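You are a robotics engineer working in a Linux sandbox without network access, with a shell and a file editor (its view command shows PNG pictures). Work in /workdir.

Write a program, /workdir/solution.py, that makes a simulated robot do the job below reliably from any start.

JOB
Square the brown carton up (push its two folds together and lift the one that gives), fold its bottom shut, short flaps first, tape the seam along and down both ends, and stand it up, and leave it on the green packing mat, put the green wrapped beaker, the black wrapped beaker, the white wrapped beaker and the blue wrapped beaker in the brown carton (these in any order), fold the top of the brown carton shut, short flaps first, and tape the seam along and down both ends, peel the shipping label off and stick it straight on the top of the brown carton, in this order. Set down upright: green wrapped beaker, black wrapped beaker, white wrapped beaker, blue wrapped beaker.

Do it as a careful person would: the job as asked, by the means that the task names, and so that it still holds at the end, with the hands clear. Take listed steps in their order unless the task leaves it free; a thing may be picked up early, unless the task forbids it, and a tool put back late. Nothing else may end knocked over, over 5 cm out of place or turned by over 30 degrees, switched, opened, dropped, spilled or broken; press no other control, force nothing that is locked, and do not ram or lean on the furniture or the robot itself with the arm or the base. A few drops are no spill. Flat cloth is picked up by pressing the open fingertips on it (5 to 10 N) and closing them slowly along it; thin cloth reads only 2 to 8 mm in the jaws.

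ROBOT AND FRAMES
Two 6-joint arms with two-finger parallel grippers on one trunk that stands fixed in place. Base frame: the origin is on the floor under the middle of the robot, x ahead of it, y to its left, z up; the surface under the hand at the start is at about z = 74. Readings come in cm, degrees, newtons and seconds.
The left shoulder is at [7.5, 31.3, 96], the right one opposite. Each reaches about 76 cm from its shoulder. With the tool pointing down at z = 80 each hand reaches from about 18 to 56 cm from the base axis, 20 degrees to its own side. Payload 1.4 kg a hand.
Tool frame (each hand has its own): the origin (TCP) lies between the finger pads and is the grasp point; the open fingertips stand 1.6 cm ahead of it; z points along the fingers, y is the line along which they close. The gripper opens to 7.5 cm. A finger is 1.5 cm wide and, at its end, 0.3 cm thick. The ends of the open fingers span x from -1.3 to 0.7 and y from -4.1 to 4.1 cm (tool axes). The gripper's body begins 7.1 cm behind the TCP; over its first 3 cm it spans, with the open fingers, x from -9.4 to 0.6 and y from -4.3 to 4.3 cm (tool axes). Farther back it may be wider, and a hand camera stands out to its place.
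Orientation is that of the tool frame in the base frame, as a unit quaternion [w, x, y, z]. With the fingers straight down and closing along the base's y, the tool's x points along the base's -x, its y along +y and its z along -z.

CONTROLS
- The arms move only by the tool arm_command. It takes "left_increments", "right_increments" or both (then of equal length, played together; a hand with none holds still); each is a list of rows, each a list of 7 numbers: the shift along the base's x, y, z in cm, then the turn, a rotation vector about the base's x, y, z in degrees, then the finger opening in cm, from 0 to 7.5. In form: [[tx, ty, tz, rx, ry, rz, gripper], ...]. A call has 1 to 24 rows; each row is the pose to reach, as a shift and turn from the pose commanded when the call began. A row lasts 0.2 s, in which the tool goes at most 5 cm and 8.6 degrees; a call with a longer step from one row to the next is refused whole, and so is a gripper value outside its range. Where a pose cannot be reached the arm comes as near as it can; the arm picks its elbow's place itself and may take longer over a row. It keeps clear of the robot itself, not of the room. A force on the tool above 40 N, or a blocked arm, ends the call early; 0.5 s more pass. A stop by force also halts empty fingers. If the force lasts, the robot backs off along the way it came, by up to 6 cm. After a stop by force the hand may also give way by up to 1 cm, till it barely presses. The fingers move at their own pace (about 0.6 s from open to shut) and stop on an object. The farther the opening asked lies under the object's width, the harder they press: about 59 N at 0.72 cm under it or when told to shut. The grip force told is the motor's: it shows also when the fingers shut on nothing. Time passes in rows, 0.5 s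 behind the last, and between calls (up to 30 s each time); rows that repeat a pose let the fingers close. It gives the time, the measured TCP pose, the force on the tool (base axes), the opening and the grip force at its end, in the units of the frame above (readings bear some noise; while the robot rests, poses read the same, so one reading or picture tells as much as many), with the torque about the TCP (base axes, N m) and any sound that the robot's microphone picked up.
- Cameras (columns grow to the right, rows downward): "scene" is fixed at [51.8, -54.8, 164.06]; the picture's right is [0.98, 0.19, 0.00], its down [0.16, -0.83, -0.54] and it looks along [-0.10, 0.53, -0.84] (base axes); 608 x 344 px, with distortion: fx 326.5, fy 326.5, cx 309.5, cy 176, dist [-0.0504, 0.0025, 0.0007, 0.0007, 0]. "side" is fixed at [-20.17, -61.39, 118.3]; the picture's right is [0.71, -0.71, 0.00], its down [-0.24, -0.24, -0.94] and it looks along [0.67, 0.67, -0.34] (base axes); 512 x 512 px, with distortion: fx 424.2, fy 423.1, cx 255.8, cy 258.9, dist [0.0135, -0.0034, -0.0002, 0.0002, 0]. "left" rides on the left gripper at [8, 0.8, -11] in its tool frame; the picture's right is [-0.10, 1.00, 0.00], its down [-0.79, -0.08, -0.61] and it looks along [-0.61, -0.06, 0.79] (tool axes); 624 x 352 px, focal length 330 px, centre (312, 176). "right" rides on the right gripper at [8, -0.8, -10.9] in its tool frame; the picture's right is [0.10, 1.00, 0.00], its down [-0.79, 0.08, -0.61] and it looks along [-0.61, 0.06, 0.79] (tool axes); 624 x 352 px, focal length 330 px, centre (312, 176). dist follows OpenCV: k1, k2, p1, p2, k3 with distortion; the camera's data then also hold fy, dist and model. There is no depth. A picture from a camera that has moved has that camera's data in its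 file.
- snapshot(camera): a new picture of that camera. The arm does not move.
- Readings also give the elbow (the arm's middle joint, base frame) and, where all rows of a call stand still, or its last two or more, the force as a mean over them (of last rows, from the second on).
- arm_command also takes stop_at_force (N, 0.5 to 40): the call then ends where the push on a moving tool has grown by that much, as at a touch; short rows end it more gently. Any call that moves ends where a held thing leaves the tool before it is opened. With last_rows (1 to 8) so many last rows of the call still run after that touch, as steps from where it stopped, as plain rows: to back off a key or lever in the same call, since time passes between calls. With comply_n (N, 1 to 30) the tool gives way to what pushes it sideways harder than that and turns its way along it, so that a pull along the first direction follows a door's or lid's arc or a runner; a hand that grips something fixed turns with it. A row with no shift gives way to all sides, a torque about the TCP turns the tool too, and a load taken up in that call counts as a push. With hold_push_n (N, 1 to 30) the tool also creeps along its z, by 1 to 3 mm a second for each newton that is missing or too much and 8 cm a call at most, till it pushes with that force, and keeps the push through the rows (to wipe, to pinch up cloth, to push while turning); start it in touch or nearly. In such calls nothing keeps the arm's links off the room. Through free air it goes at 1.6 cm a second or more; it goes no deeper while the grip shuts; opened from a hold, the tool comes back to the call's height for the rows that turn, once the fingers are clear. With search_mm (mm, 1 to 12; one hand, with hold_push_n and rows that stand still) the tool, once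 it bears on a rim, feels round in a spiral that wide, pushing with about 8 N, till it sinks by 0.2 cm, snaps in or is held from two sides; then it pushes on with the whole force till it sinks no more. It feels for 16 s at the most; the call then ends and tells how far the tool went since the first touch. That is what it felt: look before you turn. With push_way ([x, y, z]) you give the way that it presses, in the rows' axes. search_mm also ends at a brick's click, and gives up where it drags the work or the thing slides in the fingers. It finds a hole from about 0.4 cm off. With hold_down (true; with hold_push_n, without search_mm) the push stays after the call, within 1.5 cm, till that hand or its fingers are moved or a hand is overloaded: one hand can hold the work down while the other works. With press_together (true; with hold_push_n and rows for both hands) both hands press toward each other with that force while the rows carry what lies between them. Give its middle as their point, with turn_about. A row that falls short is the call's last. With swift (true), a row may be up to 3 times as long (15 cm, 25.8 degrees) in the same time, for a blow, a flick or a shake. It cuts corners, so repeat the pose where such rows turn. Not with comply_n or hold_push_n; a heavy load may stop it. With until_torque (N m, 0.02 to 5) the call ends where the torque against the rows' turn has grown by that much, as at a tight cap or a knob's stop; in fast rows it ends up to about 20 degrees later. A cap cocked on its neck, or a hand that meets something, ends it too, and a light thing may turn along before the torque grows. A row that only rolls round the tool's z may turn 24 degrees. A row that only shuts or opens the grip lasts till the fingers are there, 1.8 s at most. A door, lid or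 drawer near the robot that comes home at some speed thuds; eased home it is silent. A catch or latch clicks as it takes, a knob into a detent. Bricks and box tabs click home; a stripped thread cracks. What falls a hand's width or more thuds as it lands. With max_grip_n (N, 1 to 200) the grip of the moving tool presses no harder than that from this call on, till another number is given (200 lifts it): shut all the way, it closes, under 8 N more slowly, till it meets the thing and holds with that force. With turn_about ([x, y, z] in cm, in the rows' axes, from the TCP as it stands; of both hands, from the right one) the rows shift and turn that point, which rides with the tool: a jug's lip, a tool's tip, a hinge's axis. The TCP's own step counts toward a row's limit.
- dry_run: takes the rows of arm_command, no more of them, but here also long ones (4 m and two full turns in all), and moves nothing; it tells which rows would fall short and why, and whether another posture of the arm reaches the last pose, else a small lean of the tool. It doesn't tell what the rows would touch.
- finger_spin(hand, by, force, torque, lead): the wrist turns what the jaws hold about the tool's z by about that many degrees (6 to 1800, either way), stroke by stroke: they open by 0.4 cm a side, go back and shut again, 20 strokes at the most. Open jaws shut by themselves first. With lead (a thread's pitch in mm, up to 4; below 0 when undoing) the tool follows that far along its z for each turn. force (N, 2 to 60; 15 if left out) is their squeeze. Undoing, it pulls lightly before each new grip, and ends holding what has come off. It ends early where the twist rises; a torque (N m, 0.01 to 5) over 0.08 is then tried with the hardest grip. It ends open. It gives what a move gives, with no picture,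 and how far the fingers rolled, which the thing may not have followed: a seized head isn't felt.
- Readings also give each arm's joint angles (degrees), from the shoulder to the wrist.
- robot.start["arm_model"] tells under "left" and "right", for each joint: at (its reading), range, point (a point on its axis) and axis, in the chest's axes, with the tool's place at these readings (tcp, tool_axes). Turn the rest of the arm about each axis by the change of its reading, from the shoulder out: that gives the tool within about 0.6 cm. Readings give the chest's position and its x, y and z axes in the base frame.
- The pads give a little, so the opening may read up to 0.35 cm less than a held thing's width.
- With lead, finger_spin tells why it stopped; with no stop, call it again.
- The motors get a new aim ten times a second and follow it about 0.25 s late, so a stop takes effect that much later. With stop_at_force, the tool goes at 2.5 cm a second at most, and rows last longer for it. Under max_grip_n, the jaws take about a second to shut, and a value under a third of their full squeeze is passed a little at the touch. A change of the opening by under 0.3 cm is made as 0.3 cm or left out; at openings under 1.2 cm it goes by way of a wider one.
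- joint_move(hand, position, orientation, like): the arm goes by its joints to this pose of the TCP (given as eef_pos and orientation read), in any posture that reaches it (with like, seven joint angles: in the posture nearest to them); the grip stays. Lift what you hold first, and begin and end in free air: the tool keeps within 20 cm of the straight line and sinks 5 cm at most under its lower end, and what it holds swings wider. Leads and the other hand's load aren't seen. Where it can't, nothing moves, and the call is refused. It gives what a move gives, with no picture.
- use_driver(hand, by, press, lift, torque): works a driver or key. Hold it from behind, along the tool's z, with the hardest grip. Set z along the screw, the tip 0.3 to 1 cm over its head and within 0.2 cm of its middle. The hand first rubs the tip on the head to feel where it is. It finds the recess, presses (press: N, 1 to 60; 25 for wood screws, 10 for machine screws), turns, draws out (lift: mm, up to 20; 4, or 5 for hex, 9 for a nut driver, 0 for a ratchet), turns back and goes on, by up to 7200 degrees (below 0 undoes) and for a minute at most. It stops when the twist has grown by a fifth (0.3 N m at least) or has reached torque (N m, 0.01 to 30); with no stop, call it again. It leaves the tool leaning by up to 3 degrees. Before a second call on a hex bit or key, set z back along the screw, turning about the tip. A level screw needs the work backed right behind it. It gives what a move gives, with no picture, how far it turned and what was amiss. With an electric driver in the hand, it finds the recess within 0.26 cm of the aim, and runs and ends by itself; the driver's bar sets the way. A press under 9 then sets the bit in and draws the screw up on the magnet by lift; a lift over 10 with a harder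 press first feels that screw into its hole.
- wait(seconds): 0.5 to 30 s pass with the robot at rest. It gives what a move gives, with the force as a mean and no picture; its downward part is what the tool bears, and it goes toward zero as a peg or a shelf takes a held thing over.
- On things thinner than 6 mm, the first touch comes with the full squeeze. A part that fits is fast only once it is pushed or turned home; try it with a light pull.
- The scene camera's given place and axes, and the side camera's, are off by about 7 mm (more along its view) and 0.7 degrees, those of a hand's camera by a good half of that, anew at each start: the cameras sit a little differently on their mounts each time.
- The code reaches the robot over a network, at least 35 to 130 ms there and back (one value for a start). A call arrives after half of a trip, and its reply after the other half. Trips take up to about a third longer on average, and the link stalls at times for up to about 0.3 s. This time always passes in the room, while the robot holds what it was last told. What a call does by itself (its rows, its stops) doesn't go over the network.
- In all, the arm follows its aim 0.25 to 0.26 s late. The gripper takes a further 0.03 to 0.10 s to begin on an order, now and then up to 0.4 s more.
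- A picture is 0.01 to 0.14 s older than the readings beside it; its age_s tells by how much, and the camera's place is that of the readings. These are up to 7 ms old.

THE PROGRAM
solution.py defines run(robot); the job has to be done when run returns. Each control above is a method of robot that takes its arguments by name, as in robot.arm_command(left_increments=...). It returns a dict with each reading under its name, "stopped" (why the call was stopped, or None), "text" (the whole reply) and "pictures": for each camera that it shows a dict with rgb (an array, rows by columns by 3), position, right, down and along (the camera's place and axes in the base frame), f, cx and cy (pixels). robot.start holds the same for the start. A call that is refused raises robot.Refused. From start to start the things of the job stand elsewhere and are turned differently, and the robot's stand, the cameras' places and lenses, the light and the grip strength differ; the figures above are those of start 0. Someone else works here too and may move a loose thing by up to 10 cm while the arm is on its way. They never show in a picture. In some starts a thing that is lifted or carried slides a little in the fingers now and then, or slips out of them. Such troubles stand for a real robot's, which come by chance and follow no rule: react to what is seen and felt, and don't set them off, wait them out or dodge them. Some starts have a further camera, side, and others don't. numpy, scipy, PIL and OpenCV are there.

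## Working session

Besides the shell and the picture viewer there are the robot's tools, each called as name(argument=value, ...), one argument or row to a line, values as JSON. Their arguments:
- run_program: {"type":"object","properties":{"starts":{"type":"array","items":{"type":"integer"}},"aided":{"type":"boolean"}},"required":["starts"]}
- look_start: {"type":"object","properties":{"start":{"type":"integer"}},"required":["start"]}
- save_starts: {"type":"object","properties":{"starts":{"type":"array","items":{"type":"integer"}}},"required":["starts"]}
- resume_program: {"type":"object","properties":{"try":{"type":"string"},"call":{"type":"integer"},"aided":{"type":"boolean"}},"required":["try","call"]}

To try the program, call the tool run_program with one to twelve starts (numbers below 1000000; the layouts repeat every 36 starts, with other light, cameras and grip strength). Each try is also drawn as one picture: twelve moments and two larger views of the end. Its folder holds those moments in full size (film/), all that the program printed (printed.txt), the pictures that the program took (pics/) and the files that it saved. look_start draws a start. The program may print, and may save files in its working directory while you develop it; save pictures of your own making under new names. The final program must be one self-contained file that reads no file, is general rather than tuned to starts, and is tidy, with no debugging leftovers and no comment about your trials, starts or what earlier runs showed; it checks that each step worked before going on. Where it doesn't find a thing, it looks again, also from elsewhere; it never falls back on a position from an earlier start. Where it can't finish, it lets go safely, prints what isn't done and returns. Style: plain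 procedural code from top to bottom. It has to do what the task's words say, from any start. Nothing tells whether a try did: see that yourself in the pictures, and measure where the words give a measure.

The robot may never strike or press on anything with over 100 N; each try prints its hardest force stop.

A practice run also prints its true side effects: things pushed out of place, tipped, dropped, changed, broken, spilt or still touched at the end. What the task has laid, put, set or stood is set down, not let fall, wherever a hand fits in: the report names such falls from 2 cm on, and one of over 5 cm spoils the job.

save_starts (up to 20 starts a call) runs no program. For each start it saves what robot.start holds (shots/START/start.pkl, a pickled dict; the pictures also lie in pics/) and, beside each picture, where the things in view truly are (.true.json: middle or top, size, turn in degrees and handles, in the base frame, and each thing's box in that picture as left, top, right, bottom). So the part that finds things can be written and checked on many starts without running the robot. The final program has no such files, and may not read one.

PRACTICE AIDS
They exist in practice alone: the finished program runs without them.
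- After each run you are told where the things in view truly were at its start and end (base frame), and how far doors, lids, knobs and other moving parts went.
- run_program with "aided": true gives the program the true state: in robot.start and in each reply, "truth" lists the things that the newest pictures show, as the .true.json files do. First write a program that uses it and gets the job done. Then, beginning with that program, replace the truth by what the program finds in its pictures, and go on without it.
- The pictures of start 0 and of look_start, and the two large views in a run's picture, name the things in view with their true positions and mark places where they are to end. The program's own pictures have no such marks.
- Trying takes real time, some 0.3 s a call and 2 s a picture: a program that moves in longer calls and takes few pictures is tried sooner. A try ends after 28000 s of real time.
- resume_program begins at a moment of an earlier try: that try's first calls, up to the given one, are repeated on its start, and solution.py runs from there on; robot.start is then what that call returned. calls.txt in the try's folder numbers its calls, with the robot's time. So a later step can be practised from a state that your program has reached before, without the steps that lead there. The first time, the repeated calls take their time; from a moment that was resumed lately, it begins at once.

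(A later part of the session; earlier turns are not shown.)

run_program(
  starts=[212,213,214,215,216,217,218,219,220,221,222,223],
)

```text
start 212: the program ran to its end; ended at 1592 s after 722 calls; force stops 0; side effects: none; picture: runs/108_start212/film.png
truly, at the start (base frame, cm): brown carton middle [52.8, -8.7, 74.4], turned -120.0 degrees; green packing mat top [52.5, -15.0, 74.2], turned -90.0 degrees; green wrapped beaker middle [66.7, 31.1, 77.6], turned -8.0 degrees; brown carton inside top [48.9, -6.5, 82.0], turned -120.0 degrees; black wrapped beaker middle [40.6, 24.1, 77.6], turned -130.0 degrees; white wrapped beaker middle [51.3, 14.1, 77.6], turned -86.0 degrees; blue wrapped beaker middle [61.7, 21.1, 77.6], turned -76.0 degrees; shipping label middle [70.1, 18.0, 81.5], turned -100.0 degrees; brown carton back bottom flap middle [37.6, -17.2, 75.3], turned to 0.0 degrees (shut 90.0, open 0.0); brown carton right bottom flap middle [36.2, -20.5, 74.6], turned to -0.0 degrees (shut 90.0, open 0.0); brown carton front bottom flap middle [45.1, -4.2, 74.4], turned to 0.0 degrees (shut 90.0, open 0.0); brown carton left bottom flap middle [47.2, -1.4, 75.0], turned to 0.0 degrees (shut 90.0, open 0.0); brown carton back wall middle [45.3, -21.7, 75.3], turned to 178.0 degrees (shut 90.0, open 0.0); brown carton left wall middle [54.6, -5.6, 75.0], turned to 2.0 degrees (shut 90.0, open 0.0); brown carton back top flap middle [53.0, -26.1, 75.3], turned to 0.0 degrees (shut 90.0, open 0.0); brown carton front top flap middle [60.5, -13.1, 74.4], turned to 0.0 degrees (shut 90.0, open 0.0)
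truly, at the end (base frame, cm): brown carton middle [55.7, -11.3, 79.4], turned -86.0 degrees; green packing mat top [52.5, -15.0, 74.2], turned -90.0 degrees; green wrapped beaker middle [44.7, -12.3, 78.2], turned -85.0 degrees; brown carton inside top [48.0, -11.9, 75.0], turned -86.0 degrees; black wrapped beaker middle [45.0, -18.9, 78.5], turned 171.0 degrees; white wrapped beaker middle [52.3, -18.7, 78.5], turned -119.0 degrees; blue wrapped beaker middle [51.8, -12.0, 78.1], turned -118.0 degrees; shipping label middle [51.2, -12.4, 84.7], turned -176.0 degrees; brown carton right top flap middle [48.5, -19.3, 84.1], turned to 89.9 degrees (shut 90.0, open 0.0); brown carton right wall middle [48.8, -23.1, 79.4], turned to 89.5 degrees (shut 90.0, open 0.0); brown carton back top flap middle [44.2, -12.3, 84.5], turned to 90.2 degrees (shut 90.0, open 0.0); brown carton back wall middle [40.4, -12.5, 79.4], turned to 90.5 degrees (shut 90.0, open 0.0); brown carton right bottom flap middle [48.5, -19.3, 74.7], turned to 89.7 degrees (shut 90.0, open 0.0); brown carton front top flap middle [51.9, -11.6, 84.5], turned to 90.2 degrees (shut 90.0, open 0.0); brown carton back bottom flap middle [44.2, -12.3, 74.4], turned to 90.0 degrees (shut 90.0, open 0.0); brown carton left top flap middle [47.5, -4.6, 84.1], turned to 89.9 degrees (shut 90.0, open 0.0)
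truly, parts that move: brown carton back bottom flap turns from 90 (shut) to 0 (open) degrees: 0 at the start, 0 to 90.3 on the way, 90 at the end; brown carton right bottom flap turns from 90 (shut) to 0 (open) degrees: -0 at the start, -0 to 142.1 on the way, 89.7 at the end; brown carton front bottom flap turns from 90 (shut) to 0 (open) degrees: 0 at the start, 0 to 90.3 on the way, 90 at the end; brown carton left bottom flap turns from 90 (shut) to 0 (open) degrees: 0 at the start, 0 to 143.9 on the way, 89.7 at the end; brown carton back wall turns from 90 (shut) to 0 (open) degrees: 178 at the start, 45 to 178 on the way, 90.5 at the end; brown carton left wall turns from 90 (shut) to 0 (open) degrees: 2 at the start, 2 to 92.5 on the way, 89.5 at the end; brown carton back top flap turns from 90 (shut) to 0 (open) degrees: 0 at the start, 0 to 90.3 on the way, 90.2 at the end; brown carton front top flap turns from 90 (shut) to 0 (open) degrees: 0 at the start, -8.2 to 90.3 on the way, 90.2 at the end
Hitch: the blue beaker has been moved
Hitch: the green beaker has been moved
Hitch: the carton has been moved
The job is done.

start 213: the program ran to its end; ended at 2144 s after 864 calls; force stops 1, the hardest at 40 N; side effects: none; picture: runs/108_start213/film.png
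truly, at the start (base frame, cm): brown carton middle [47.4, -18.3, 74.4], turned -89.0 degrees; green packing mat top [47.5, -20.0, 74.2], turned -90.0 degrees; green wrapped beaker middle [40.6, 23.1, 77.6], turned 6.0 degrees; brown carton inside top [43.0, -18.3, 82.0], turned -89.0 degrees; black wrapped beaker middle [32.1, 29.1, 77.6], turned -173.0 degrees; white wrapped beaker middle [37.6, 6.1, 77.6], turned 152.0 degrees; blue wrapped beaker middle [48.6, 11.6, 77.6], turned -164.0 degrees; shipping label middle [64.6, 13.3, 81.5], turned -116.0 degrees; brown carton left bottom flap middle [38.9, -14.8, 75.0], turned to 0.0 degrees (shut 90.0, open 0.0); brown carton front bottom flap middle [38.5, -18.4, 74.4], turned to 0.0 degrees (shut 90.0, open 0.0); brown carton left wall middle [47.4, -14.8, 75.0], turned to 2.0 degrees (shut 90.0, open 0.0); brown carton back bottom flap middle [38.7, -33.4, 75.3], turned to 0.0 degrees (shut 90.0, open 0.0); brown carton left top flap middle [55.9, -14.7, 75.0], turned to 0.0 degrees (shut 90.0, open 0.0); brown carton right bottom flap middle [39.1, -36.9, 74.6], turned to -0.0 degrees (shut 90.0, open 0.0); brown carton back wall middle [47.6, -33.3, 75.3], turned to 178.0 degrees (shut 90.0, open 0.0); brown carton front top flap middle [56.3, -18.2, 74.4], turned to 0.0 degrees (shut 90.0, open 0.0)
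truly, at the end (base frame, cm): brown carton middle [51.1, -12.1, 79.4], turned -85.0 degrees; green packing mat top [47.5, -20.0, 74.2], turned -90.0 degrees; green wrapped beaker middle [46.5, -13.0, 78.1], turned -42.0 degrees; brown carton inside top [43.5, -12.8, 75.0], turned -85.0 degrees; black wrapped beaker middle [39.4, -13.7, 78.1], turned 112.0 degrees; white wrapped beaker middle [47.2, -19.5, 78.5], turned 120.0 degrees; blue wrapped beaker middle [40.0, -20.0, 78.5], turned 139.0 degrees; shipping label middle [46.4, -13.8, 84.7], turned -175.0 degrees; brown carton right top flap middle [44.0, -20.5, 84.1], turned to 89.9 degrees (shut 90.0, open 0.0); brown carton right wall middle [44.5, -24.2, 79.4], turned to 87.4 degrees (shut 90.0, open 0.0); brown carton back top flap middle [39.7, -13.8, 84.5], turned to 90.2 degrees (shut 90.0, open 0.0); red tape gun middle [49.4, -56.4, 76.9], turned 10.0 degrees; brown carton back wall middle [35.9, -14.1, 79.4], turned to 92.6 degrees (shut 90.0, open 0.0); brown carton front top flap middle [47.3, -12.4, 84.5], turned to 90.2 degrees (shut 90.0, open 0.0); brown carton back bottom flap middle [39.7, -13.8, 74.4], turned to 90.0 degrees (shut 90.0, open 0.0); brown carton left top flap middle [43.0, -5.8, 84.1], turned to 89.9 degrees (shut 90.0, open 0.0)
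truly, parts that move: brown carton left bottom flap turns from 90 (shut) to 0 (open) degrees: 0 at the start, 0 to 144.6 on the way, 89.7 at the end; brown carton front bottom flap turns from 90 (shut) to 0 (open) degrees: 0 at the start, -1.4 to 90.3 on the way, 90 at the end; brown carton left wall turns from 90 (shut) to 0 (open) degrees: 2 at the start, 2 to 92.6 on the way, 87.4 at the end; brown carton back bottom flap turns from 90 (shut) to 0 (open) degrees: 0 at the start, -1.4 to 90.3 on the way, 90 at the end; brown carton left top flap turns from 90 (shut) to 0 (open) degrees: 0 at the start, 0 to 143.7 on the way, 89.9 at the end; brown carton right bottom flap turns from 90 (shut) to 0 (open) degrees: -0 at the start, -0 to 142.3 on the way, 89.7 at the end; brown carton back wall turns from 90 (shut) to 0 (open) degrees: 178 at the start, 45 to 178 on the way, 92.6 at the end; brown carton front top flap turns from 90 (shut) to 0 (open) degrees: 0 at the start, -3.4 to 90.3 on the way, 90.2 at the end
Hitch: the tape gun slipped out
Hitch: the tape gun slipped out
Hitch: the white beaker slipped out
Hitch: a hand met something
The job is done.

start 214: the program ran to its end; ended at 1513 s after 680 calls; force stops 0; side effects: none; picture: runs/108_start214/film.png
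truly, at the start (base frame, cm): brown carton middle [45.6, -9.9, 74.4], turned -112.0 degrees; green packing mat top [47.5, -10.0, 74.2], turned -90.0 degrees; green wrapped beaker middle [41.3, 37.3, 77.6], turned -119.0 degrees; brown carton inside top [41.4, -8.2, 82.0], turned -112.0 degrees; black wrapped beaker middle [55.3, 37.6, 77.6], turned -172.0 degrees; white wrapped beaker middle [39.3, 26.2, 77.6], turned -134.0 degrees; blue wrapped beaker middle [41.2, 14.0, 77.7], turned 21.0 degrees; shipping label middle [59.7, 25.6, 81.5], turned -84.0 degrees; brown carton front bottom flap middle [37.4, -6.5, 74.4], turned to 0.0 degrees (shut 90.0, open 0.0); brown carton left bottom flap middle [39.1, -3.4, 75.0], turned to 0.0 degrees (shut 90.0, open 0.0); brown carton back bottom flap middle [31.6, -20.3, 75.3], turned to 0.0 degrees (shut 90.0, open 0.0); brown carton right bottom flap middle [30.6, -23.7, 74.6], turned to -0.0 degrees (shut 90.0, open 0.0); brown carton left wall middle [46.9, -6.6, 75.0], turned to 2.0 degrees (shut 90.0, open 0.0); brown carton back wall middle [39.8, -23.7, 75.3], turned to 178.0 degrees (shut 90.0, open 0.0); brown carton left top flap middle [54.8, -9.9, 75.0], turned to 0.0 degrees (shut 90.0, open 0.0); brown carton front top flap middle [53.8, -13.3, 74.4], turned to 0.0 degrees (shut 90.0, open 0.0)
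truly, at the end (base frame, cm): brown carton middle [52.7, -11.0, 79.4], turned -86.0 degrees; green packing mat top [47.5, -10.0, 74.2], turned -90.0 degrees; green wrapped beaker middle [48.4, -11.8, 78.2], turned 172.0 degrees; brown carton inside top [45.1, -11.5, 75.0], turned -86.0 degrees; black wrapped beaker middle [41.3, -12.2, 78.1], turned 47.0 degrees; white wrapped beaker middle [41.6, -18.9, 78.5], turned 164.0 degrees; blue wrapped beaker middle [48.6, -18.3, 78.5], turned -10.0 degrees; shipping label middle [48.1, -12.6, 84.7], turned -177.0 degrees; brown carton right top flap middle [45.4, -19.0, 84.1], turned to 89.9 degrees (shut 90.0, open 0.0); brown carton right wall middle [45.7, -22.8, 79.4], turned to 88.8 degrees (shut 90.0, open 0.0); brown carton back top flap middle [41.2, -12.1, 84.5], turned to 90.2 degrees (shut 90.0, open 0.0); red tape gun middle [55.4, -44.2, 76.9], turned 18.0 degrees; brown carton back wall middle [37.4, -12.3, 79.4], turned to 91.2 degrees (shut 90.0, open 0.0); brown carton right bottom flap middle [45.5, -19.0, 74.7], turned to 89.7 degrees (shut 90.0, open 0.0); brown carton front top flap middle [48.9, -11.3, 84.5], turned to 90.0 degrees (shut 90.0, open 0.0); brown carton back bottom flap middle [41.2, -12.1, 74.4], turned to 90.0 degrees (shut 90.0, open 0.0)
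truly, parts that move: brown carton front bottom flap turns from 90 (shut) to 0 (open) degrees: 0 at the start, 0 to 90.3 on the way, 90 at the end; brown carton left bottom flap turns from 90 (shut) to 0 (open) degrees: 0 at the start, 0 to 144.5 on the way, 89.7 at the end; brown carton back bottom flap turns from 90 (shut) to 0 (open) degrees: 0 at the start, 0 to 90.3 on the way, 90 at the end; brown carton right bottom flap turns from 90 (shut) to 0 (open) degrees: -0 at the start, -0 to 144.2 on the way, 89.7 at the end; brown carton left wall turns from 90 (shut) to 0 (open) degrees: 2 at the start, 2 to 93.5 on the way, 88.8 at the end; brown carton back wall turns from 90 (shut) to 0 (open) degrees: 178 at the start, 45 to 178 on the way, 91.2 at the end; brown carton left top flap turns from 90 (shut) to 0 (open) degrees: 0 at the start, 0 to 144.1 on the way, 89.9 at the end; brown carton front top flap turns from 90 (shut) to 0 (open) degrees: 0 at the start, -1.5 to 90.3 on the way, 90 at the end
Hitch: the carton has been moved
The job is done.

start 215: the program ran to its end; ended at 1751 s after 747 calls; force stops 0; side effects: none; picture: runs/108_start215/film.png
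truly, at the start (base frame, cm): brown carton middle [39.6, -18.0, 74.4], turned -71.0 degrees; green packing mat top [42.5, -25.0, 74.2], turned -90.0 degrees; green wrapped beaker middle [31.5, 26.7, 77.6], turned -39.0 degrees; brown carton inside top [35.4, -19.4, 82.0], turned -71.0 degrees; black wrapped beaker middle [24.8, 12.9, 77.6], turned 133.0 degrees; white wrapped beaker middle [54.1, -1.4, 77.7], turned 12.0 degrees; blue wrapped beaker middle [32.0, 1.4, 77.6], turned -146.0 degrees; shipping label middle [47.4, 11.2, 81.5], turned -53.0 degrees; brown carton left bottom flap middle [30.5, -17.4, 75.0], turned to 0.0 degrees (shut 90.0, open 0.0); brown carton front bottom flap middle [31.2, -20.8, 74.4], turned to 0.0 degrees (shut 90.0, open 0.0); brown carton left wall middle [38.5, -14.7, 75.0], turned to 2.0 degrees (shut 90.0, open 0.0); brown carton left top flap middle [46.6, -11.9, 75.0], turned to 0.0 degrees (shut 90.0, open 0.0); brown carton back bottom flap middle [36.0, -35.0, 75.3], turned to 0.0 degrees (shut 90.0, open 0.0); brown carton front top flap middle [48.1, -15.1, 74.4], turned to 0.0 degrees (shut 90.0, open 0.0); brown carton back wall middle [44.4, -32.2, 75.3], turned to 178.0 degrees (shut 90.0, open 0.0); brown carton right bottom flap middle [37.5, -38.2, 74.6], turned to -0.0 degrees (shut 90.0, open 0.0)
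truly, at the end (base frame, cm): brown carton middle [51.8, -17.2, 79.4], turned -84.0 degrees; green packing mat top [42.5, -25.0, 74.2], turned -90.0 degrees; green wrapped beaker middle [40.1, -19.4, 78.1], turned -143.0 degrees; brown carton inside top [44.1, -18.0, 75.0], turned -84.0 degrees; black wrapped beaker middle [47.4, -18.2, 78.1], turned 152.0 degrees; white wrapped beaker middle [40.9, -25.6, 78.5], turned -23.0 degrees; blue wrapped beaker middle [48.0, -24.7, 78.5], turned -175.0 degrees; shipping label middle [46.6, -18.5, 84.7], turned -174.0 degrees; brown carton right top flap middle [44.8, -25.4, 84.1], turned to 89.7 degrees (shut 90.0, open 0.0); brown carton right wall middle [45.2, -29.2, 79.4], turned to 89.0 degrees (shut 90.0, open 0.0); brown carton back top flap middle [40.3, -18.6, 84.5], turned to 90.0 degrees (shut 90.0, open 0.0); brown carton back wall middle [36.5, -19.0, 79.4], turned to 91.0 degrees (shut 90.0, open 0.0); brown carton front top flap middle [48.0, -17.6, 84.5], turned to 89.9 degrees (shut 90.0, open 0.0); red tape gun middle [50.2, -59.5, 76.9], turned 40.0 degrees; brown carton back bottom flap middle [40.3, -18.6, 74.4], turned to 90.0 degrees (shut 90.0, open 0.0); brown carton left top flap middle [43.5, -10.7, 84.1], turned to 89.7 degrees (shut 90.0, open 0.0)
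truly, parts that move: brown carton left bottom flap turns from 90 (shut) to 0 (open) degrees: 0 at the start, 0 to 144.8 on the way, 89.7 at the end; brown carton front bottom flap turns from 90 (shut) to 0 (open) degrees: 0 at the start, -1.5 to 90.3 on the way, 90 at the end; brown carton left wall turns from 90 (shut) to 0 (open) degrees: 2 at the start, 2 to 92.6 on the way, 89 at the end; brown carton left top flap turns from 90 (shut) to 0 (open) degrees: 0 at the start, 0 to 144 on the way, 89.7 at the end; brown carton back bottom flap turns from 90 (shut) to 0 (open) degrees: 0 at the start, -1.4 to 90.3 on the way, 90 at the end; brown carton front top flap turns from 90 (shut) to 0 (open) degrees: 0 at the start, -1 to 90.3 on the way, 89.9 at the end; brown carton back wall turns from 90 (shut) to 0 (open) degrees: 178 at the start, 45 to 178 on the way, 91 at the end; brown carton right bottom flap turns from 90 (shut) to 0 (open) degrees: -0 at the start, -0 to 142.2 on the way, 89.9 at the end
Hitch: the blue beaker slipped out
Hitch: the tape gun slipped out
The job is done.

start 216: the program ran to its end; ended at 1498 s after 663 calls; force stops 0; side effects: none; picture: runs/108_start216/film.png
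truly, at the start (base frame, cm): brown carton middle [45.6, -10.3, 74.4], turned -103.0 degrees; green packing mat top [42.5, -15.0, 74.2], turned -90.0 degrees; green wrapped beaker middle [32.6, 9.9, 77.6], turned 178.0 degrees; brown carton inside top [41.3, -9.3, 82.0], turned -103.0 degrees; black wrapped beaker middle [27.8, 25.4, 77.6], turned -72.0 degrees; white wrapped beaker middle [36.7, 29.8, 77.6], turned -124.0 degrees; blue wrapped beaker middle [44.7, 17.3, 77.6], turned -78.0 degrees; shipping label middle [53.5, 19.0, 81.5], turned -90.0 degrees; brown carton front bottom flap middle [37.0, -8.3, 74.4], turned to 0.0 degrees (shut 90.0, open 0.0); brown carton left bottom flap middle [38.1, -5.0, 75.0], turned to 0.0 degrees (shut 90.0, open 0.0); brown carton back bottom flap middle [33.6, -22.9, 75.3], turned to 0.0 degrees (shut 90.0, open 0.0); brown carton right bottom flap middle [33.2, -26.5, 74.6], turned to -0.0 degrees (shut 90.0, open 0.0); brown carton left wall middle [46.4, -6.9, 75.0], turned to 2.0 degrees (shut 90.0, open 0.0); brown carton back wall middle [42.3, -24.9, 75.3], turned to 178.0 degrees (shut 90.0, open 0.0); brown carton right wall middle [41.5, -28.4, 74.6], turned to 2.0 degrees (shut 90.0, open 0.0); label feeder middle [56.1, 19.0, 77.7], turned -90.0 degrees
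truly, at the end (base frame, cm): brown carton middle [51.8, -10.9, 79.4], turned -87.0 degrees; green packing mat top [42.5, -15.0, 74.2], turned -90.0 degrees; green wrapped beaker middle [48.3, -18.7, 78.5], turned 157.0 degrees; brown carton inside top [44.1, -11.2, 75.0], turned -87.0 degrees; black wrapped beaker middle [48.0, -12.2, 78.3], turned 135.0 degrees; blue wrapped beaker middle [40.8, -19.5, 78.5], turned -150.0 degrees; shipping label middle [47.3, -12.1, 84.7], turned -178.0 degrees; red tape gun middle [44.1, -48.5, 76.9], turned 11.0 degrees; brown carton right top flap middle [44.3, -18.9, 84.1], turned to 89.9 degrees (shut 90.0, open 0.0); brown carton right wall middle [44.7, -22.7, 79.4], turned to 87.4 degrees (shut 90.0, open 0.0); brown carton back top flap middle [40.3, -12.1, 84.5], turned to 90.2 degrees (shut 90.0, open 0.0); brown carton back wall middle [36.5, -12.3, 79.4], turned to 92.6 degrees (shut 90.0, open 0.0); brown carton right bottom flap middle [44.3, -18.9, 74.7], turned to 89.7 degrees (shut 90.0, open 0.0); brown carton front top flap middle [48.0, -11.0, 84.5], turned to 90.0 degrees (shut 90.0, open 0.0); label feeder middle [56.1, 19.0, 77.7], turned -90.0 degrees; brown carton back bottom flap middle [40.3, -12.1, 74.4], turned to 90.0 degrees (shut 90.0, open 0.0)
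truly, parts that move: brown carton front bottom flap turns from 90 (shut) to 0 (open) degrees: 0 at the start, 0 to 90.3 on the way, 90 at the end; brown carton left bottom flap turns from 90 (shut) to 0 (open) degrees: 0 at the start, 0 to 144.3 on the way, 89.7 at the end; brown carton back bottom flap turns from 90 (shut) to 0 (open) degrees: 0 at the start, 0 to 90.3 on the way, 90 at the end; brown carton right bottom flap turns from 90 (shut) to 0 (open) degrees: -0 at the start, -0 to 142.8 on the way, 89.7 at the end; brown carton left wall turns from 90 (shut) to 0 (open) degrees: 2 at the start, 2 to 135 on the way, 87.4 at the end; brown carton back wall turns from 90 (shut) to 0 (open) degrees: 178 at the start, 45 to 178 on the way, 92.6 at the end; brown carton right wall turns from 90 (shut) to 0 (open) degrees: 2 at the start, 2 to 135 on the way, 87.4 at the end; brown carton right top flap turns from 90 (shut) to 0 (open) degrees: -0 at the start, -0 to 106.9 on the way, 89.9 at the end
The job is done.

start 217: the program ran to its end; ended at 1500 s after 687 calls; force stops 0; side effects: none; picture: runs/108_start217/film.png
truly, at the start (base frame, cm): brown carton middle [45.6, -1.2, 74.4], turned -87.0 degrees; green packing mat top [42.5, -5.0, 74.2], turned -90.0 degrees; green wrapped beaker middle [39.5, 22.9, 77.6], turned 113.0 degrees; brown carton inside top [41.1, -1.4, 82.0], turned -87.0 degrees; black wrapped beaker middle [30.7, 34.4, 77.6], turned -84.0 degrees; white wrapped beaker middle [49.7, 40.9, 77.6], turned -169.0 degrees; blue wrapped beaker middle [38.9, 33.4, 77.6], turned 131.0 degrees; shipping label middle [60.2, 26.6, 81.5], turned -99.0 degrees; brown carton left bottom flap middle [37.0,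 2.0, 75.0], turned to 0.0 degrees (shut 90.0, open 0.0); brown carton front bottom flap middle [36.7, -1.6, 74.4], turned to 0.0 degrees (shut 90.0, open 0.0); brown carton back bottom flap middle [37.4, -16.5, 75.3], turned to 0.0 degrees (shut 90.0, open 0.0); brown carton left wall middle [45.4, 2.3, 75.0], turned to 2.0 degrees (shut 90.0, open 0.0); brown carton back wall middle [46.3, -16.1, 75.3], turned to 178.0 degrees (shut 90.0, open 0.0); brown carton right wall middle [46.5, -19.7, 74.6], turned to 2.0 degrees (shut 90.0, open 0.0); brown carton left top flap middle [53.9, 2.7, 75.0], turned to 0.0 degrees (shut 90.0, open 0.0); brown carton front top flap middle [54.5, -0.8, 74.4], turned to 0.0 degrees (shut 90.0, open 0.0)
truly, at the end (base frame, cm): brown carton middle [51.3, -9.7, 79.4], turned -85.0 degrees; green packing mat top [42.5, -5.0, 74.2], turned -90.0 degrees; green wrapped beaker middle [47.0, -17.0, 78.5], turned 69.0 degrees; brown carton inside top [43.6, -10.3, 75.0], turned -85.0 degrees; black wrapped beaker middle [46.8, -10.8, 78.2], turned -119.0 degrees; white wrapped beaker middle [39.6, -10.9, 78.1], turned 106.0 degrees; blue wrapped beaker middle [40.0, -17.8, 78.5], turned 33.0 degrees; shipping label middle [46.4, -11.0, 84.7], turned -176.0 degrees; red tape gun middle [50.1, -42.1, 76.9], turned 5.0 degrees; brown carton right top flap middle [44.1, -17.9, 84.1], turned to 89.9 degrees (shut 90.0, open 0.0); brown carton right wall middle [44.5, -21.7, 79.4], turned to 87.8 degrees (shut 90.0, open 0.0); brown carton back top flap middle [39.8, -11.2, 84.5], turned to 90.2 degrees (shut 90.0, open 0.0); brown carton back wall middle [36.0, -11.5, 79.4], turned to 92.2 degrees (shut 90.0, open 0.0); brown carton front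 top flap middle [47.5, -10.0, 84.5], turned to 90.0 degrees (shut 90.0, open 0.0); label feeder middle [62.8, 26.2, 77.7], turned -99.0 degrees; brown carton back bottom flap middle [39.8, -11.2, 74.4], turned to 90.0 degrees (shut 90.0, open 0.0)
truly, parts that move: brown carton left bottom flap turns from 90 (shut) to 0 (open) degrees: 0 at the start, 0 to 145.2 on the way, 89.7 at the end; brown carton front bottom flap turns from 90 (shut) to 0 (open) degrees: 0 at the start, 0 to 90.3 on the way, 90 at the end; brown carton back bottom flap turns from 90 (shut) to 0 (open) degrees: 0 at the start, 0 to 90.3 on the way, 90 at the end; brown carton left wall turns from 90 (shut) to 0 (open) degrees: 2 at the start, 2 to 135 on the way, 87.8 at the end; brown carton back wall turns from 90 (shut) to 0 (open) degrees: 178 at the start, 45 to 178 on the way, 92.2 at the end; brown carton right wall turns from 90 (shut) to 0 (open) degrees: 2 at the start, 2 to 135 on the way, 87.8 at the end; brown carton left top flap turns from 90 (shut) to 0 (open) degrees: 0 at the start, 0 to 143.2 on the way, 89.9 at the end; brown carton front top flap turns from 90 (shut) to 0 (open) degrees: 0 at the start, -1.5 to 90.3 on the way, 90 at the end
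Hitch: the tape gun slipped out
Hitch: the blue beaker slipped out
The job is done.

start 218: the program ran to its end; ended at 1705 s after 772 calls; force stops 0; side effects: none; picture: runs/108_start218/film.png
truly, at the start (base frame, cm): brown carton middle [39.8, -21.0, 74.4], turned 30.0 degrees; green packing mat top [42.5, -20.0, 74.2], turned -90.0 degrees; green wrapped beaker middle [29.1, 5.2, 77.6], turned -40.0 degrees; brown carton inside top [42.0, -24.8, 82.1], turned 30.0 degrees; black wrapped beaker middle [41.7, 30.4, 77.6], turned -3.0 degrees; white wrapped beaker middle [47.3, 7.6, 77.6], turned -52.0 degrees; blue wrapped beaker middle [31.8, 24.9, 77.6], turned -65.0 degrees; shipping label middle [60.7, 10.4, 81.5], turned -77.0 degrees; brown carton left wall middle [36.7, -22.7, 75.0], turned to 2.0 degrees (shut 90.0, open 0.0); brown carton left top flap middle [32.5, -15.3, 75.0], turned to 0.0 degrees (shut 90.0, open 0.0); brown carton front top flap middle [35.4, -13.2, 74.4], turned to 0.1 degrees (shut 90.0, open 0.0); brown carton left bottom flap middle [40.9, -30.1, 75.0], turned to 0.0 degrees (shut 90.0, open 0.0); brown carton front bottom flap middle [44.2, -28.7, 74.4], turned to 0.0 degrees (shut 90.0, open 0.0); brown carton back wall middle [52.8, -13.6, 75.3], turned to 178.0 degrees (shut 90.0, open 0.0); brown carton back top flap middle [48.4, -5.8, 75.3], turned to 0.0 degrees (shut 90.0, open 0.0); brown carton back bottom flap middle [57.2, -21.3, 75.3], turned to -0.1 degrees (shut 90.0, open 0.0)
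truly, at the end (base frame, cm): brown carton middle [52.3, -12.0, 79.4], turned -85.0 degrees; green packing mat top [42.5, -20.0, 74.2], turned -90.0 degrees; green wrapped beaker middle [48.3, -19.8, 78.5], turned -44.0 degrees; brown carton inside top [44.7, -12.7, 75.0], turned -85.0 degrees; black wrapped beaker middle [40.7, -14.5, 78.1], turned -82.0 degrees; white wrapped beaker middle [41.1, -20.7, 78.5], turned -95.0 degrees; blue wrapped beaker middle [47.7, -13.3, 78.1], turned -121.0 degrees; shipping label middle [47.7, -14.1, 84.7], turned -176.0 degrees; brown carton right top flap middle [45.2, -20.4, 84.1], turned to 89.9 degrees (shut 90.0, open 0.0); brown carton right wall middle [45.7, -24.2, 79.4], turned to 87.4 degrees (shut 90.0, open 0.0); red tape gun middle [46.6, -56.3, 76.9], turned 22.0 degrees; brown carton back top flap middle [40.9, -13.7, 84.5], turned to 90.2 degrees (shut 90.0, open 0.0); brown carton back wall middle [37.1, -14.1, 79.4], turned to 92.6 degrees (shut 90.0, open 0.0); brown carton front top flap middle [48.5, -12.4, 84.5], turned to 89.9 degrees (shut 90.0, open 0.0); brown carton back bottom flap middle [40.9, -13.7, 74.4], turned to 90.0 degrees (shut 90.0, open 0.0); brown carton left top flap middle [44.2, -5.7, 84.1], turned to 89.9 degrees (shut 90.0, open 0.0)
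truly, parts that move: brown carton left wall turns from 90 (shut) to 0 (open) degrees: 2 at the start, 2 to 135 on the way, 87.4 at the end; brown carton left top flap turns from 90 (shut) to 0 (open) degrees: 0 at the start, 0 to 143.7 on the way, 89.9 at the end; brown carton front top flap turns from 90 (shut) to 0 (open) degrees: 0.1 at the start, -0.9 to 90.1 on the way, 89.9 at the end; brown carton left bottom flap turns from 90 (shut) to 0 (open) degrees: 0 at the start, 0 to 144.3 on the way, 89.7 at the end; brown carton front bottom flap turns from 90 (shut) to 0 (open) degrees: 0 at the start, 0 to 90.3 on the way, 90 at the end; brown carton back wall turns from 90 (shut) to 0 (open) degrees: 178 at the start, 45 to 178 on the way, 92.6 at the end; brown carton back top flap turns from 90 (shut) to 0 (open) degrees: 0 at the start, -0.1 to 90.3 on the way, 90.2 at the end; brown carton back bottom flap turns from 90 (shut) to 0 (open) degrees: -0.1 at the start, -0.1 to 90.3 on the way, 90 at the end
Hitch: the tape gun slipped out
Hitch: the green beaker slipped out
The job is done.

start 219: the program ran to its end; ended at 1634 s after 720 calls; force stops 0; side effects: none; picture: runs/108_start219/film.png
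truly, at the start (base frame, cm): brown carton middle [50.2, -14.9, 74.4], turned -115.0 degrees; green packing mat top [47.5, -15.0, 74.2], turned -90.0 degrees; green wrapped beaker middle [40.5, 13.4, 77.6], turned 52.0 degrees; brown carton inside top [46.1, -13.0, 82.0], turned -115.0 degrees; black wrapped beaker middle [44.2, 22.7, 77.6], turned 87.0 degrees; white wrapped beaker middle [49.3, 31.6, 77.6], turned 42.0 degrees; blue wrapped beaker middle [57.0, 21.2, 77.6], turned -56.0 degrees; shipping label middle [67.4, 17.5, 81.5], turned -74.0 degrees; brown carton back bottom flap middle [35.8, -24.8, 75.3], turned to 0.0 degrees (shut 90.0, open 0.0); brown carton front bottom flap middle [42.1, -11.2, 74.4], turned to 0.0 degrees (shut 90.0, open 0.0); brown carton left bottom flap middle [44.0, -8.2, 75.0], turned to 0.0 degrees (shut 90.0, open 0.0); brown carton back wall middle [43.9, -28.5, 75.3], turned to 178.0 degrees (shut 90.0, open 0.0); brown carton left wall middle [51.7, -11.7, 75.0], turned to 2.0 degrees (shut 90.0, open 0.0); brown carton back top flap middle [51.9, -32.3, 75.3], turned to 0.0 degrees (shut 90.0, open 0.0); brown carton front top flap middle [58.3, -18.7, 74.4], turned to 0.0 degrees (shut 90.0, open 0.0); brown carton left top flap middle [59.4, -15.3, 75.0], turned to 0.0 degrees (shut 90.0, open 0.0)
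truly, at the end (base frame, cm): brown carton middle [51.7, -10.7, 79.4], turned -87.0 degrees; green packing mat top [47.5, -15.0, 74.2], turned -90.0 degrees; green wrapped beaker middle [48.0, -18.0, 78.5], turned 45.0 degrees; brown carton inside top [44.0, -11.2, 75.0], turned -87.0 degrees; black wrapped beaker middle [41.2, -19.0, 78.5], turned 57.0 degrees; white wrapped beaker middle [40.8, -12.7, 78.2], turned 2.0 degrees; blue wrapped beaker middle [47.7, -11.4, 78.1], turned -78.0 degrees; shipping label middle [46.9, -12.2, 84.7], turned -177.0 degrees; brown carton right top flap middle [44.3, -18.9, 84.1], turned to 89.9 degrees (shut 90.0, open 0.0); brown carton right wall middle [44.7, -22.7, 79.4], turned to 87.4 degrees (shut 90.0, open 0.0); red tape gun middle [49.0, -49.8, 76.9], turned 5.0 degrees; brown carton back top flap middle [40.2, -12.1, 84.5], turned to 90.2 degrees (shut 90.0, open 0.0); brown carton back wall middle [36.4, -12.3, 79.4], turned to 92.6 degrees (shut 90.0, open 0.0); brown carton front top flap middle [47.9, -10.9, 84.5], turned to 90.2 degrees (shut 90.0, open 0.0); brown carton back bottom flap middle [40.2, -12.1, 74.4], turned to 90.0 degrees (shut 90.0, open 0.0); brown carton left top flap middle [43.7, -4.1, 84.1], turned to 89.9 degrees (shut 90.0, open 0.0)
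truly, parts that move: brown carton back bottom flap turns from 90 (shut) to 0 (open) degrees: 0 at the start, 0 to 90.3 on the way, 90 at the end; brown carton front bottom flap turns from 90 (shut) to 0 (open) degrees: 0 at the start, 0 to 90.3 on the way, 90 at the end; brown carton left bottom flap turns from 90 (shut) to 0 (open) degrees: 0 at the start, 0 to 144.7 on the way, 89.7 at the end; brown carton back wall turns from 90 (shut) to 0 (open) degrees: 178 at the start, 45 to 178 on the way, 92.6 at the end; brown carton left wall turns from 90 (shut) to 0 (open) degrees: 2 at the start, 2 to 135 on the way, 87.4 at the end; brown carton back top flap turns from 90 (shut) to 0 (open) degrees: 0 at the start, 0 to 90.3 on the way, 90.2 at the end; brown carton front top flap turns from 90 (shut) to 0 (open) degrees: 0 at the start, -4.6 to 90.3 on the way, 90.2 at the end; brown carton left top flap turns from 90 (shut) to 0 (open) degrees: 0 at the start, 0 to 144.4 on the way, 89.9 at the end
Hitch: the tape gun slipped out
The job is done.

start 220: the program ran to its end; ended at 1658 s after 720 calls; force stops 0; side effects: none; picture: runs/108_start220/film.png
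truly, at the start (base frame, cm): brown carton middle [54.8, -16.3, 74.4], turned -94.0 degrees; green packing mat top [52.5, -20.0, 74.2], turned -90.0 degrees; green wrapped beaker middle [37.1, 3.9, 77.7], turned -51.0 degrees; brown carton inside top [50.4, -16.0, 82.0], turned -94.0 degrees; black wrapped beaker middle [42.7, 23.9, 77.6], turned 112.0 degrees; white wrapped beaker middle [47.4, 8.2, 77.6], turned 161.0 degrees; blue wrapped beaker middle [56.5, 12.5, 77.6], turned 42.0 degrees; shipping label middle [68.7, 16.4, 81.5], turned -54.0 degrees; brown carton left bottom flap middle [46.6, -12.2, 75.0], turned to 0.0 degrees (shut 90.0, open 0.0); brown carton front bottom flap middle [46.0, -15.7, 74.4], turned to 0.0 degrees (shut 90.0, open 0.0); brown carton back bottom flap middle [44.9, -30.6, 75.3], turned to 0.0 degrees (shut 90.0, open 0.0); brown carton left wall middle [55.1, -12.8, 75.0], turned to 2.0 degrees (shut 90.0, open 0.0); brown carton right bottom flap middle [45.0, -34.2, 74.6], turned to -0.0 degrees (shut 90.0, open 0.0); brown carton back wall middle [53.7, -31.3, 75.3], turned to 178.0 degrees (shut 90.0, open 0.0); brown carton right wall middle [53.5, -34.8, 74.6], turned to 2.0 degrees (shut 90.0, open 0.0); brown carton left top flap middle [63.6, -13.5, 75.0], turned to 0.0 degrees (shut 90.0, open 0.0)
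truly, at the end (base frame, cm): brown carton middle [55.8, -12.2, 79.4], turned -88.0 degrees; green packing mat top [52.5, -20.0, 74.2], turned -90.0 degrees; green wrapped beaker middle [51.8, -13.1, 78.1], turned -61.0 degrees; brown carton inside top [48.1, -12.5, 75.0], turned -88.0 degrees; black wrapped beaker middle [44.8, -13.7, 78.2], turned 63.0 degrees; white wrapped beaker middle [52.0, -19.7, 78.5], turned 129.0 degrees; blue wrapped beaker middle [44.7, -20.0, 78.5], turned -7.0 degrees; shipping label middle [51.3, -13.7, 84.7], turned -178.0 degrees; brown carton right top flap middle [48.3, -20.2, 84.1], turned to 89.8 degrees (shut 90.0, open 0.0); brown carton right wall middle [48.6, -24.0, 79.4], turned to 87.4 degrees (shut 90.0, open 0.0); brown carton back top flap middle [44.3, -13.3, 84.5], turned to 90.1 degrees (shut 90.0, open 0.0); brown carton back wall middle [40.5, -13.5, 79.4], turned to 92.6 degrees (shut 90.0, open 0.0); brown carton right bottom flap middle [48.3, -20.2, 74.7], turned to 89.7 degrees (shut 90.0, open 0.0); brown carton front top flap middle [52.0, -12.3, 84.5], turned to 89.9 degrees (shut 90.0, open 0.0); red tape gun middle [61.5, -52.8, 76.9], turned 10.0 degrees; brown carton back bottom flap middle [44.3, -13.3, 74.4], turned to 90.0 degrees (shut 90.0, open 0.0)
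truly, parts that move: brown carton left bottom flap turns from 90 (shut) to 0 (open) degrees: 0 at the start, 0 to 144.9 on the way, 89.7 at the end; brown carton front bottom flap turns from 90 (shut) to 0 (open) degrees: 0 at the start, -2.2 to 90.3 on the way, 90 at the end; brown carton back bottom flap turns from 90 (shut) to 0 (open) degrees: 0 at the start, -2.4 to 90.3 on the way, 90 at the end; brown carton left wall turns from 90 (shut) to 0 (open) degrees: 2 at the start, 2 to 92.5 on the way, 87.4 at the end; brown carton right bottom flap turns from 90 (shut) to 0 (open) degrees: -0 at the start, -0 to 142.6 on the way, 89.7 at the end; brown carton back wall turns from 90 (shut) to 0 (open) degrees: 178 at the start, 45 to 178 on the way, 92.6 at the end; brown carton right wall turns from 90 (shut) to 0 (open) degrees: 2 at the start, 2 to 135 on the way, 87.4 at the end; brown carton left top flap turns from 90 (shut) to 0 (open) degrees: 0 at the start, 0 to 144.9 on the way, 89.8 at the end
The job is done.

start 221: the program ran to its end; ended at 1675 s after 754 calls; force stops 0; side effects: none; picture: runs/108_start221/film.png
truly, at the start (base frame, cm): brown carton middle [50.1, -8.3, 74.4], turned -84.0 degrees; green packing mat top [52.5, -15.0, 74.2], turned -90.0 degrees; green wrapped beaker middle [44.1, 25.3, 77.6], turned -24.0 degrees; brown carton inside top [45.7, -8.8, 82.0], turned -84.0 degrees; black wrapped beaker middle [44.0, 33.2, 77.6], turned -178.0 degrees; white wrapped beaker middle [45.1, 9.6, 77.6], turned 160.0 degrees; blue wrapped beaker middle [53.1, 23.8, 77.6], turned -93.0 degrees; shipping label middle [71.1, 18.4, 81.5], turned -63.0 degrees; brown carton left bottom flap middle [41.3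, -5.7, 75.0], turned to 0.0 degrees (shut 90.0, open 0.0); brown carton front bottom flap middle [41.3, -9.2, 74.4], turned to 0.0 degrees (shut 90.0, open 0.0); brown carton back bottom flap middle [42.8, -24.1, 75.3], turned to 0.0 degrees (shut 90.0, open 0.0); brown carton left wall middle [49.7, -4.8, 75.0], turned to 2.0 degrees (shut 90.0, open 0.0); brown carton right bottom flap middle [43.6, -27.6, 74.6], turned to -0.0 degrees (shut 90.0, open 0.0); brown carton back wall middle [51.7, -23.2, 75.3], turned to 178.0 degrees (shut 90.0, open 0.0); brown carton right wall middle [52.0, -26.7, 74.6], turned to 2.0 degrees (shut 90.0, open 0.0); brown carton left top flap middle [58.2, -3.9, 75.0], turned to 0.0 degrees (shut 90.0, open 0.0)
truly, at the end (base frame, cm): brown carton middle [55.7, -10.8, 79.4], turned -86.0 degrees; green packing mat top [52.5, -15.0, 74.2], turned -90.0 degrees; green wrapped beaker middle [45.3, -19.0, 78.5], turned -38.0 degrees; brown carton inside top [48.1, -11.4, 75.0], turned -86.0 degrees; black wrapped beaker middle [44.8, -12.5, 78.2], turned 110.0 degrees; white wrapped beaker middle [52.4, -18.3, 78.5], turned 137.0 degrees; blue wrapped beaker middle [51.9, -11.7, 78.1], turned -124.0 degrees; shipping label middle [51.0, -12.5, 84.7], turned -176.0 degrees; brown carton right top flap middle [48.5, -19.0, 84.1], turned to 89.9 degrees (shut 90.0, open 0.0); brown carton right wall middle [48.9, -22.8, 79.4], turned to 87.5 degrees (shut 90.0, open 0.0); brown carton back top flap middle [44.3, -12.3, 84.5], turned to 90.2 degrees (shut 90.0, open 0.0); red tape gun middle [56.7, -53.0, 76.9], turned 9.0 degrees; brown carton back wall middle [40.4, -12.5, 79.4], turned to 92.5 degrees (shut 90.0, open 0.0); brown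 carton front top flap middle [51.9, -11.1, 84.5], turned to 90.0 degrees (shut 90.0, open 0.0); brown carton back bottom flap middle [44.3, -12.3, 74.4], turned to 90.0 degrees (shut 90.0, open 0.0)
truly, parts that move: brown carton left bottom flap turns from 90 (shut) to 0 (open) degrees: 0 at the start, 0 to 143.8 on the way, 89.7 at the end; brown carton front bottom flap turns from 90 (shut) to 0 (open) degrees: 0 at the start, 0 to 90.3 on the way, 90.2 at the end; brown carton back bottom flap turns from 90 (shut) to 0 (open) degrees: 0 at the start, 0 to 90.3 on the way, 90 at the end; brown carton left wall turns from 90 (shut) to 0 (open) degrees: 2 at the start, 2 to 92.9 on the way, 87.5 at the end; brown carton right bottom flap turns from 90 (shut) to 0 (open) degrees: -0 at the start, -0 to 142.9 on the way, 89.7 at the end; brown carton back wall turns from 90 (shut) to 0 (open) degrees: 178 at the start, 45 to 178 on the way, 92.5 at the end; brown carton right wall turns from 90 (shut) to 0 (open) degrees: 2 at the start, 2 to 135 on the way, 87.5 at the end; brown carton left top flap turns from 90 (shut) to 0 (open) degrees: 0 at the start, 0 to 143.4 on the way, 89.9 at the end
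The job is done.

start 222: the program ran to its end; ended at 1585 s after 691 calls; force stops 0; side effects: none; picture: runs/108_start222/film.png
truly, at the start (base frame, cm): brown carton middle [52.3, -4.0, 74.4], turned -106.0 degrees; green packing mat top [47.5, -10.0, 74.2], turned -90.0 degrees; green wrapped beaker middle [37.5, 19.4, 77.6], turned -106.0 degrees; brown carton inside top [48.0, -2.8, 82.0], turned -106.0 degrees; black wrapped beaker middle [34.5, 35.3, 77.6], turned -174.0 degrees; white wrapped beaker middle [36.4, 27.1, 77.6], turned 94.0 degrees; blue wrapped beaker middle [31.3, 0.5, 77.7], turned 20.0 degrees; shipping label middle [55.4, 23.6, 81.5], turned -58.0 degrees; brown carton back bottom flap middle [39.7, -16.1, 75.3], turned to 0.0 degrees (shut 90.0, open 0.0); brown carton front bottom flap middle [43.7, -1.6, 74.4], turned to 0.0 degrees (shut 90.0, open 0.0); brown carton left bottom flap middle [45.1, 1.7, 75.0], turned to 0.0 degrees (shut 90.0, open 0.0); brown carton right bottom flap middle [39.2, -19.6, 74.6], turned to -0.0 degrees (shut 90.0, open 0.0); label feeder middle [57.6, 24.9, 77.7], turned -58.0 degrees; brown carton back wall middle [48.3, -18.4, 75.3], turned to 178.0 degrees (shut 90.0, open 0.0); brown carton left wall middle [53.2, -0.6, 75.0], turned to 2.0 degrees (shut 90.0, open 0.0); brown carton right wall middle [47.4, -21.9, 74.6], turned to 2.0 degrees (shut 90.0, open 0.0)
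truly, at the end (base frame, cm): brown carton middle [52.6, -11.1, 79.4], turned -87.0 degrees; green packing mat top [47.5, -10.0, 74.2], turned -90.0 degrees; green wrapped beaker middle [48.5, -18.2, 78.5], turned -112.0 degrees; brown carton inside top [44.9, -11.5, 75.0], turned -87.0 degrees; black wrapped beaker middle [41.3, -11.9, 78.1], turned 94.0 degrees; white wrapped beaker middle [41.5, -18.6, 78.5], turned 56.0 degrees; blue wrapped beaker middle [48.1, -11.4, 78.2], turned 19.0 degrees; shipping label middle [47.9, -12.0, 84.7], turned -178.0 degrees; brown carton right top flap middle [45.3, -19.0, 84.1], turned to 89.9 degrees (shut 90.0, open 0.0); brown carton right wall middle [45.5, -22.8, 79.4], turned to 89.1 degrees (shut 90.0, open 0.0); brown carton back top flap middle [41.0, -12.0, 84.5], turned to 90.2 degrees (shut 90.0, open 0.0); red tape gun middle [54.8, -47.3, 76.9], turned -8.0 degrees; brown carton back wall middle [37.2, -12.2, 79.4], turned to 90.9 degrees (shut 90.0, open 0.0); brown carton right bottom flap middle [45.3, -19.0, 74.7], turned to 89.7 degrees (shut 90.0, open 0.0); brown carton front top flap middle [48.8, -11.3, 84.5], turned to 90.1 degrees (shut 90.0, open 0.0); label feeder middle [57.6, 24.9, 77.7], turned -58.0 degrees
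truly, parts that move: brown carton back bottom flap turns from 90 (shut) to 0 (open) degrees: 0 at the start, -1.5 to 90.3 on the way, 90 at the end; brown carton front bottom flap turns from 90 (shut) to 0 (open) degrees: 0 at the start, -0.8 to 90.3 on the way, 90 at the end; brown carton left bottom flap turns from 90 (shut) to 0 (open) degrees: 0 at the start, 0 to 145 on the way, 89.7 at the end; brown carton right bottom flap turns from 90 (shut) to 0 (open) degrees: -0 at the start, -0 to 143 on the way, 89.7 at the end; brown carton back wall turns from 90 (shut) to 0 (open) degrees: 178 at the start, 45 to 178 on the way, 90.9 at the end; brown carton left wall turns from 90 (shut) to 0 (open) degrees: 2 at the start, 2 to 92.5 on the way, 89.1 at the end; brown carton right wall turns from 90 (shut) to 0 (open) degrees: 2 at the start, 2 to 135 on the way, 89.1 at the end; brown carton right top flap turns from 90 (shut) to 0 (open) degrees: -0 at the start, -0 to 105 on the way, 89.9 at the end
The job is done.

start 223: the program ran to its end; ended at 1596 s after 701 calls; force stops 0; side effects: none; picture: runs/108_start223/film.png
truly, at the start (base frame, cm): brown carton middle [47.2, -3.1, 74.4], turned -66.0 degrees; green packing mat top [47.5, -5.0, 74.2], turned -90.0 degrees; green wrapped beaker middle [50.9, 31.4, 77.6], turned 153.0 degrees; brown carton inside top [43.1, -4.9, 82.0], turned -66.0 degrees; black wrapped beaker middle [53.1, 40.5, 77.6], turned -32.0 degrees; white wrapped beaker middle [41.5, 24.3, 77.6], turned -18.0 degrees; blue wrapped beaker middle [39.5, 34.3, 77.6], turned -143.0 degrees; shipping label middle [66.1, 28.9, 81.5], turned -89.0 degrees; brown carton left bottom flap middle [38.0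, -3.4, 75.0], turned to 0.0 degrees (shut 90.0, open 0.0); brown carton front bottom flap middle [39.1, -6.7, 74.4], turned to 0.0 degrees (shut 90.0, open 0.0); brown carton left wall middle [45.8, 0.1, 75.0], turned to 2.0 degrees (shut 90.0, open 0.0); brown carton back bottom flap middle [45.3, -20.4, 75.3], turned to 0.0 degrees (shut 90.0, open 0.0); brown carton left top flap middle [53.5, 3.6, 75.0], turned to 0.0 degrees (shut 90.0, open 0.0); brown carton front top flap middle [55.3, 0.6, 74.4], turned to 0.0 degrees (shut 90.0, open 0.0); brown carton right bottom flap middle [47.1, -23.4, 74.6], turned to -0.0 degrees (shut 90.0, open 0.0); brown carton back wall middle [53.4, -16.7, 75.3], turned to 178.0 degrees (shut 90.0, open 0.0)
truly, at the end (base frame, cm): brown carton middle [51.7, -10.2, 79.4], turned -87.0 degrees; green packing mat top [47.5, -5.0, 74.2], turned -90.0 degrees; green wrapped beaker middle [47.2, -10.9, 78.2], turned 65.0 degrees; brown carton inside top [44.0, -10.6, 75.0], turned -87.0 degrees; black wrapped beaker middle [39.9, -11.2, 78.1], turned -125.0 degrees; white wrapped beaker middle [47.6, -17.6, 78.5], turned -59.0 degrees; blue wrapped beaker middle [40.5, -17.8, 78.5], turned 127.0 degrees; shipping label middle [46.8, -11.8, 84.7], turned -178.0 degrees; brown carton right top flap middle [44.3, -18.3, 84.1], turned to 89.9 degrees (shut 90.0, open 0.0); brown carton right wall middle [44.6, -22.1, 79.4], turned to 87.4 degrees (shut 90.0, open 0.0); brown carton back top flap middle [40.2, -11.4, 84.5], turned to 90.2 degrees (shut 90.0, open 0.0); brown carton back wall middle [36.4, -11.6, 79.4], turned to 92.6 degrees (shut 90.0, open 0.0); brown carton right bottom flap middle [44.3, -18.3, 74.7], turned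 to 89.7 degrees (shut 90.0, open 0.0); brown carton front top flap middle [47.9, -10.4, 84.5], turned to 90.2 degrees (shut 90.0, open 0.0); red tape gun middle [60.8, -40.3, 76.9], turned 20.0 degrees; brown carton back bottom flap middle [40.2, -11.4, 74.4], turned to 90.0 degrees (shut 90.0, open 0.0)
truly, parts that move: brown carton left bottom flap turns from 90 (shut) to 0 (open) degrees: 0 at the start, 0 to 144.6 on the way, 89.7 at the end; brown carton front bottom flap turns from 90 (shut) to 0 (open) degrees: 0 at the start, 0 to 90.3 on the way, 90 at the end; brown carton left wall turns from 90 (shut) to 0 (open) degrees: 2 at the start, 2 to 92.6 on the way, 87.4 at the end; brown carton back bottom flap turns from 90 (shut) to 0 (open) degrees: 0 at the start, 0 to 90.3 on the way, 90 at the end; brown carton left top flap turns from 90 (shut) to 0 (open) degrees: 0 at the start, 0 to 143.9 on the way, 89.9 at the end; brown carton front top flap turns from 90 (shut) to 0 (open) degrees: 0 at the start, -1.5 to 90.3 on the way, 90.2 at the end; brown carton right bottom flap turns from 90 (shut) to 0 (open) degrees: -0 at the start, -0.1 to 143 on the way, 89.7 at the end; brown carton back wall turns from 90 (shut) to 0 (open) degrees: 178 at the start, 45 to 178 on the way, 92.6 at the end
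The job is done.
```

```bash
cd /workdir; for d in runs/108_*; do echo "== $d: $(cat $d/printed.txt | tr '\n' '|' | cut -c1-500)"; done
```

```text
== runs/108_start212: Hitch: the blue beaker has been moved|Hitch: the green beaker has been moved|Hitch: the carton has been moved|The job is done.|
== runs/108_start213: Hitch: the tape gun slipped out|Hitch: the tape gun slipped out|Hitch: the white beaker slipped out|Hitch: a hand met something|The job is done.|
== runs/108_start214: Hitch: the carton has been moved|The job is done.|
== runs/108_start215: Hitch: the blue beaker slipped out|Hitch: the tape gun slipped out|The job is done.|
== runs/108_start216: The job is done.|
== runs/108_start217: Hitch: the tape gun slipped out|Hitch: the blue beaker slipped out|The job is done.|
== runs/108_start218: Hitch: the tape gun slipped out|Hitch: the green beaker slipped out|The job is done.|
== runs/108_start219: Hitch: the tape gun slipped out|The job is done.|
== runs/108_start220: The job is done.|
== runs/108_start221: The job is done.|
== runs/108_start222: The job is done.|
== runs/108_start223: The job is done.|
```

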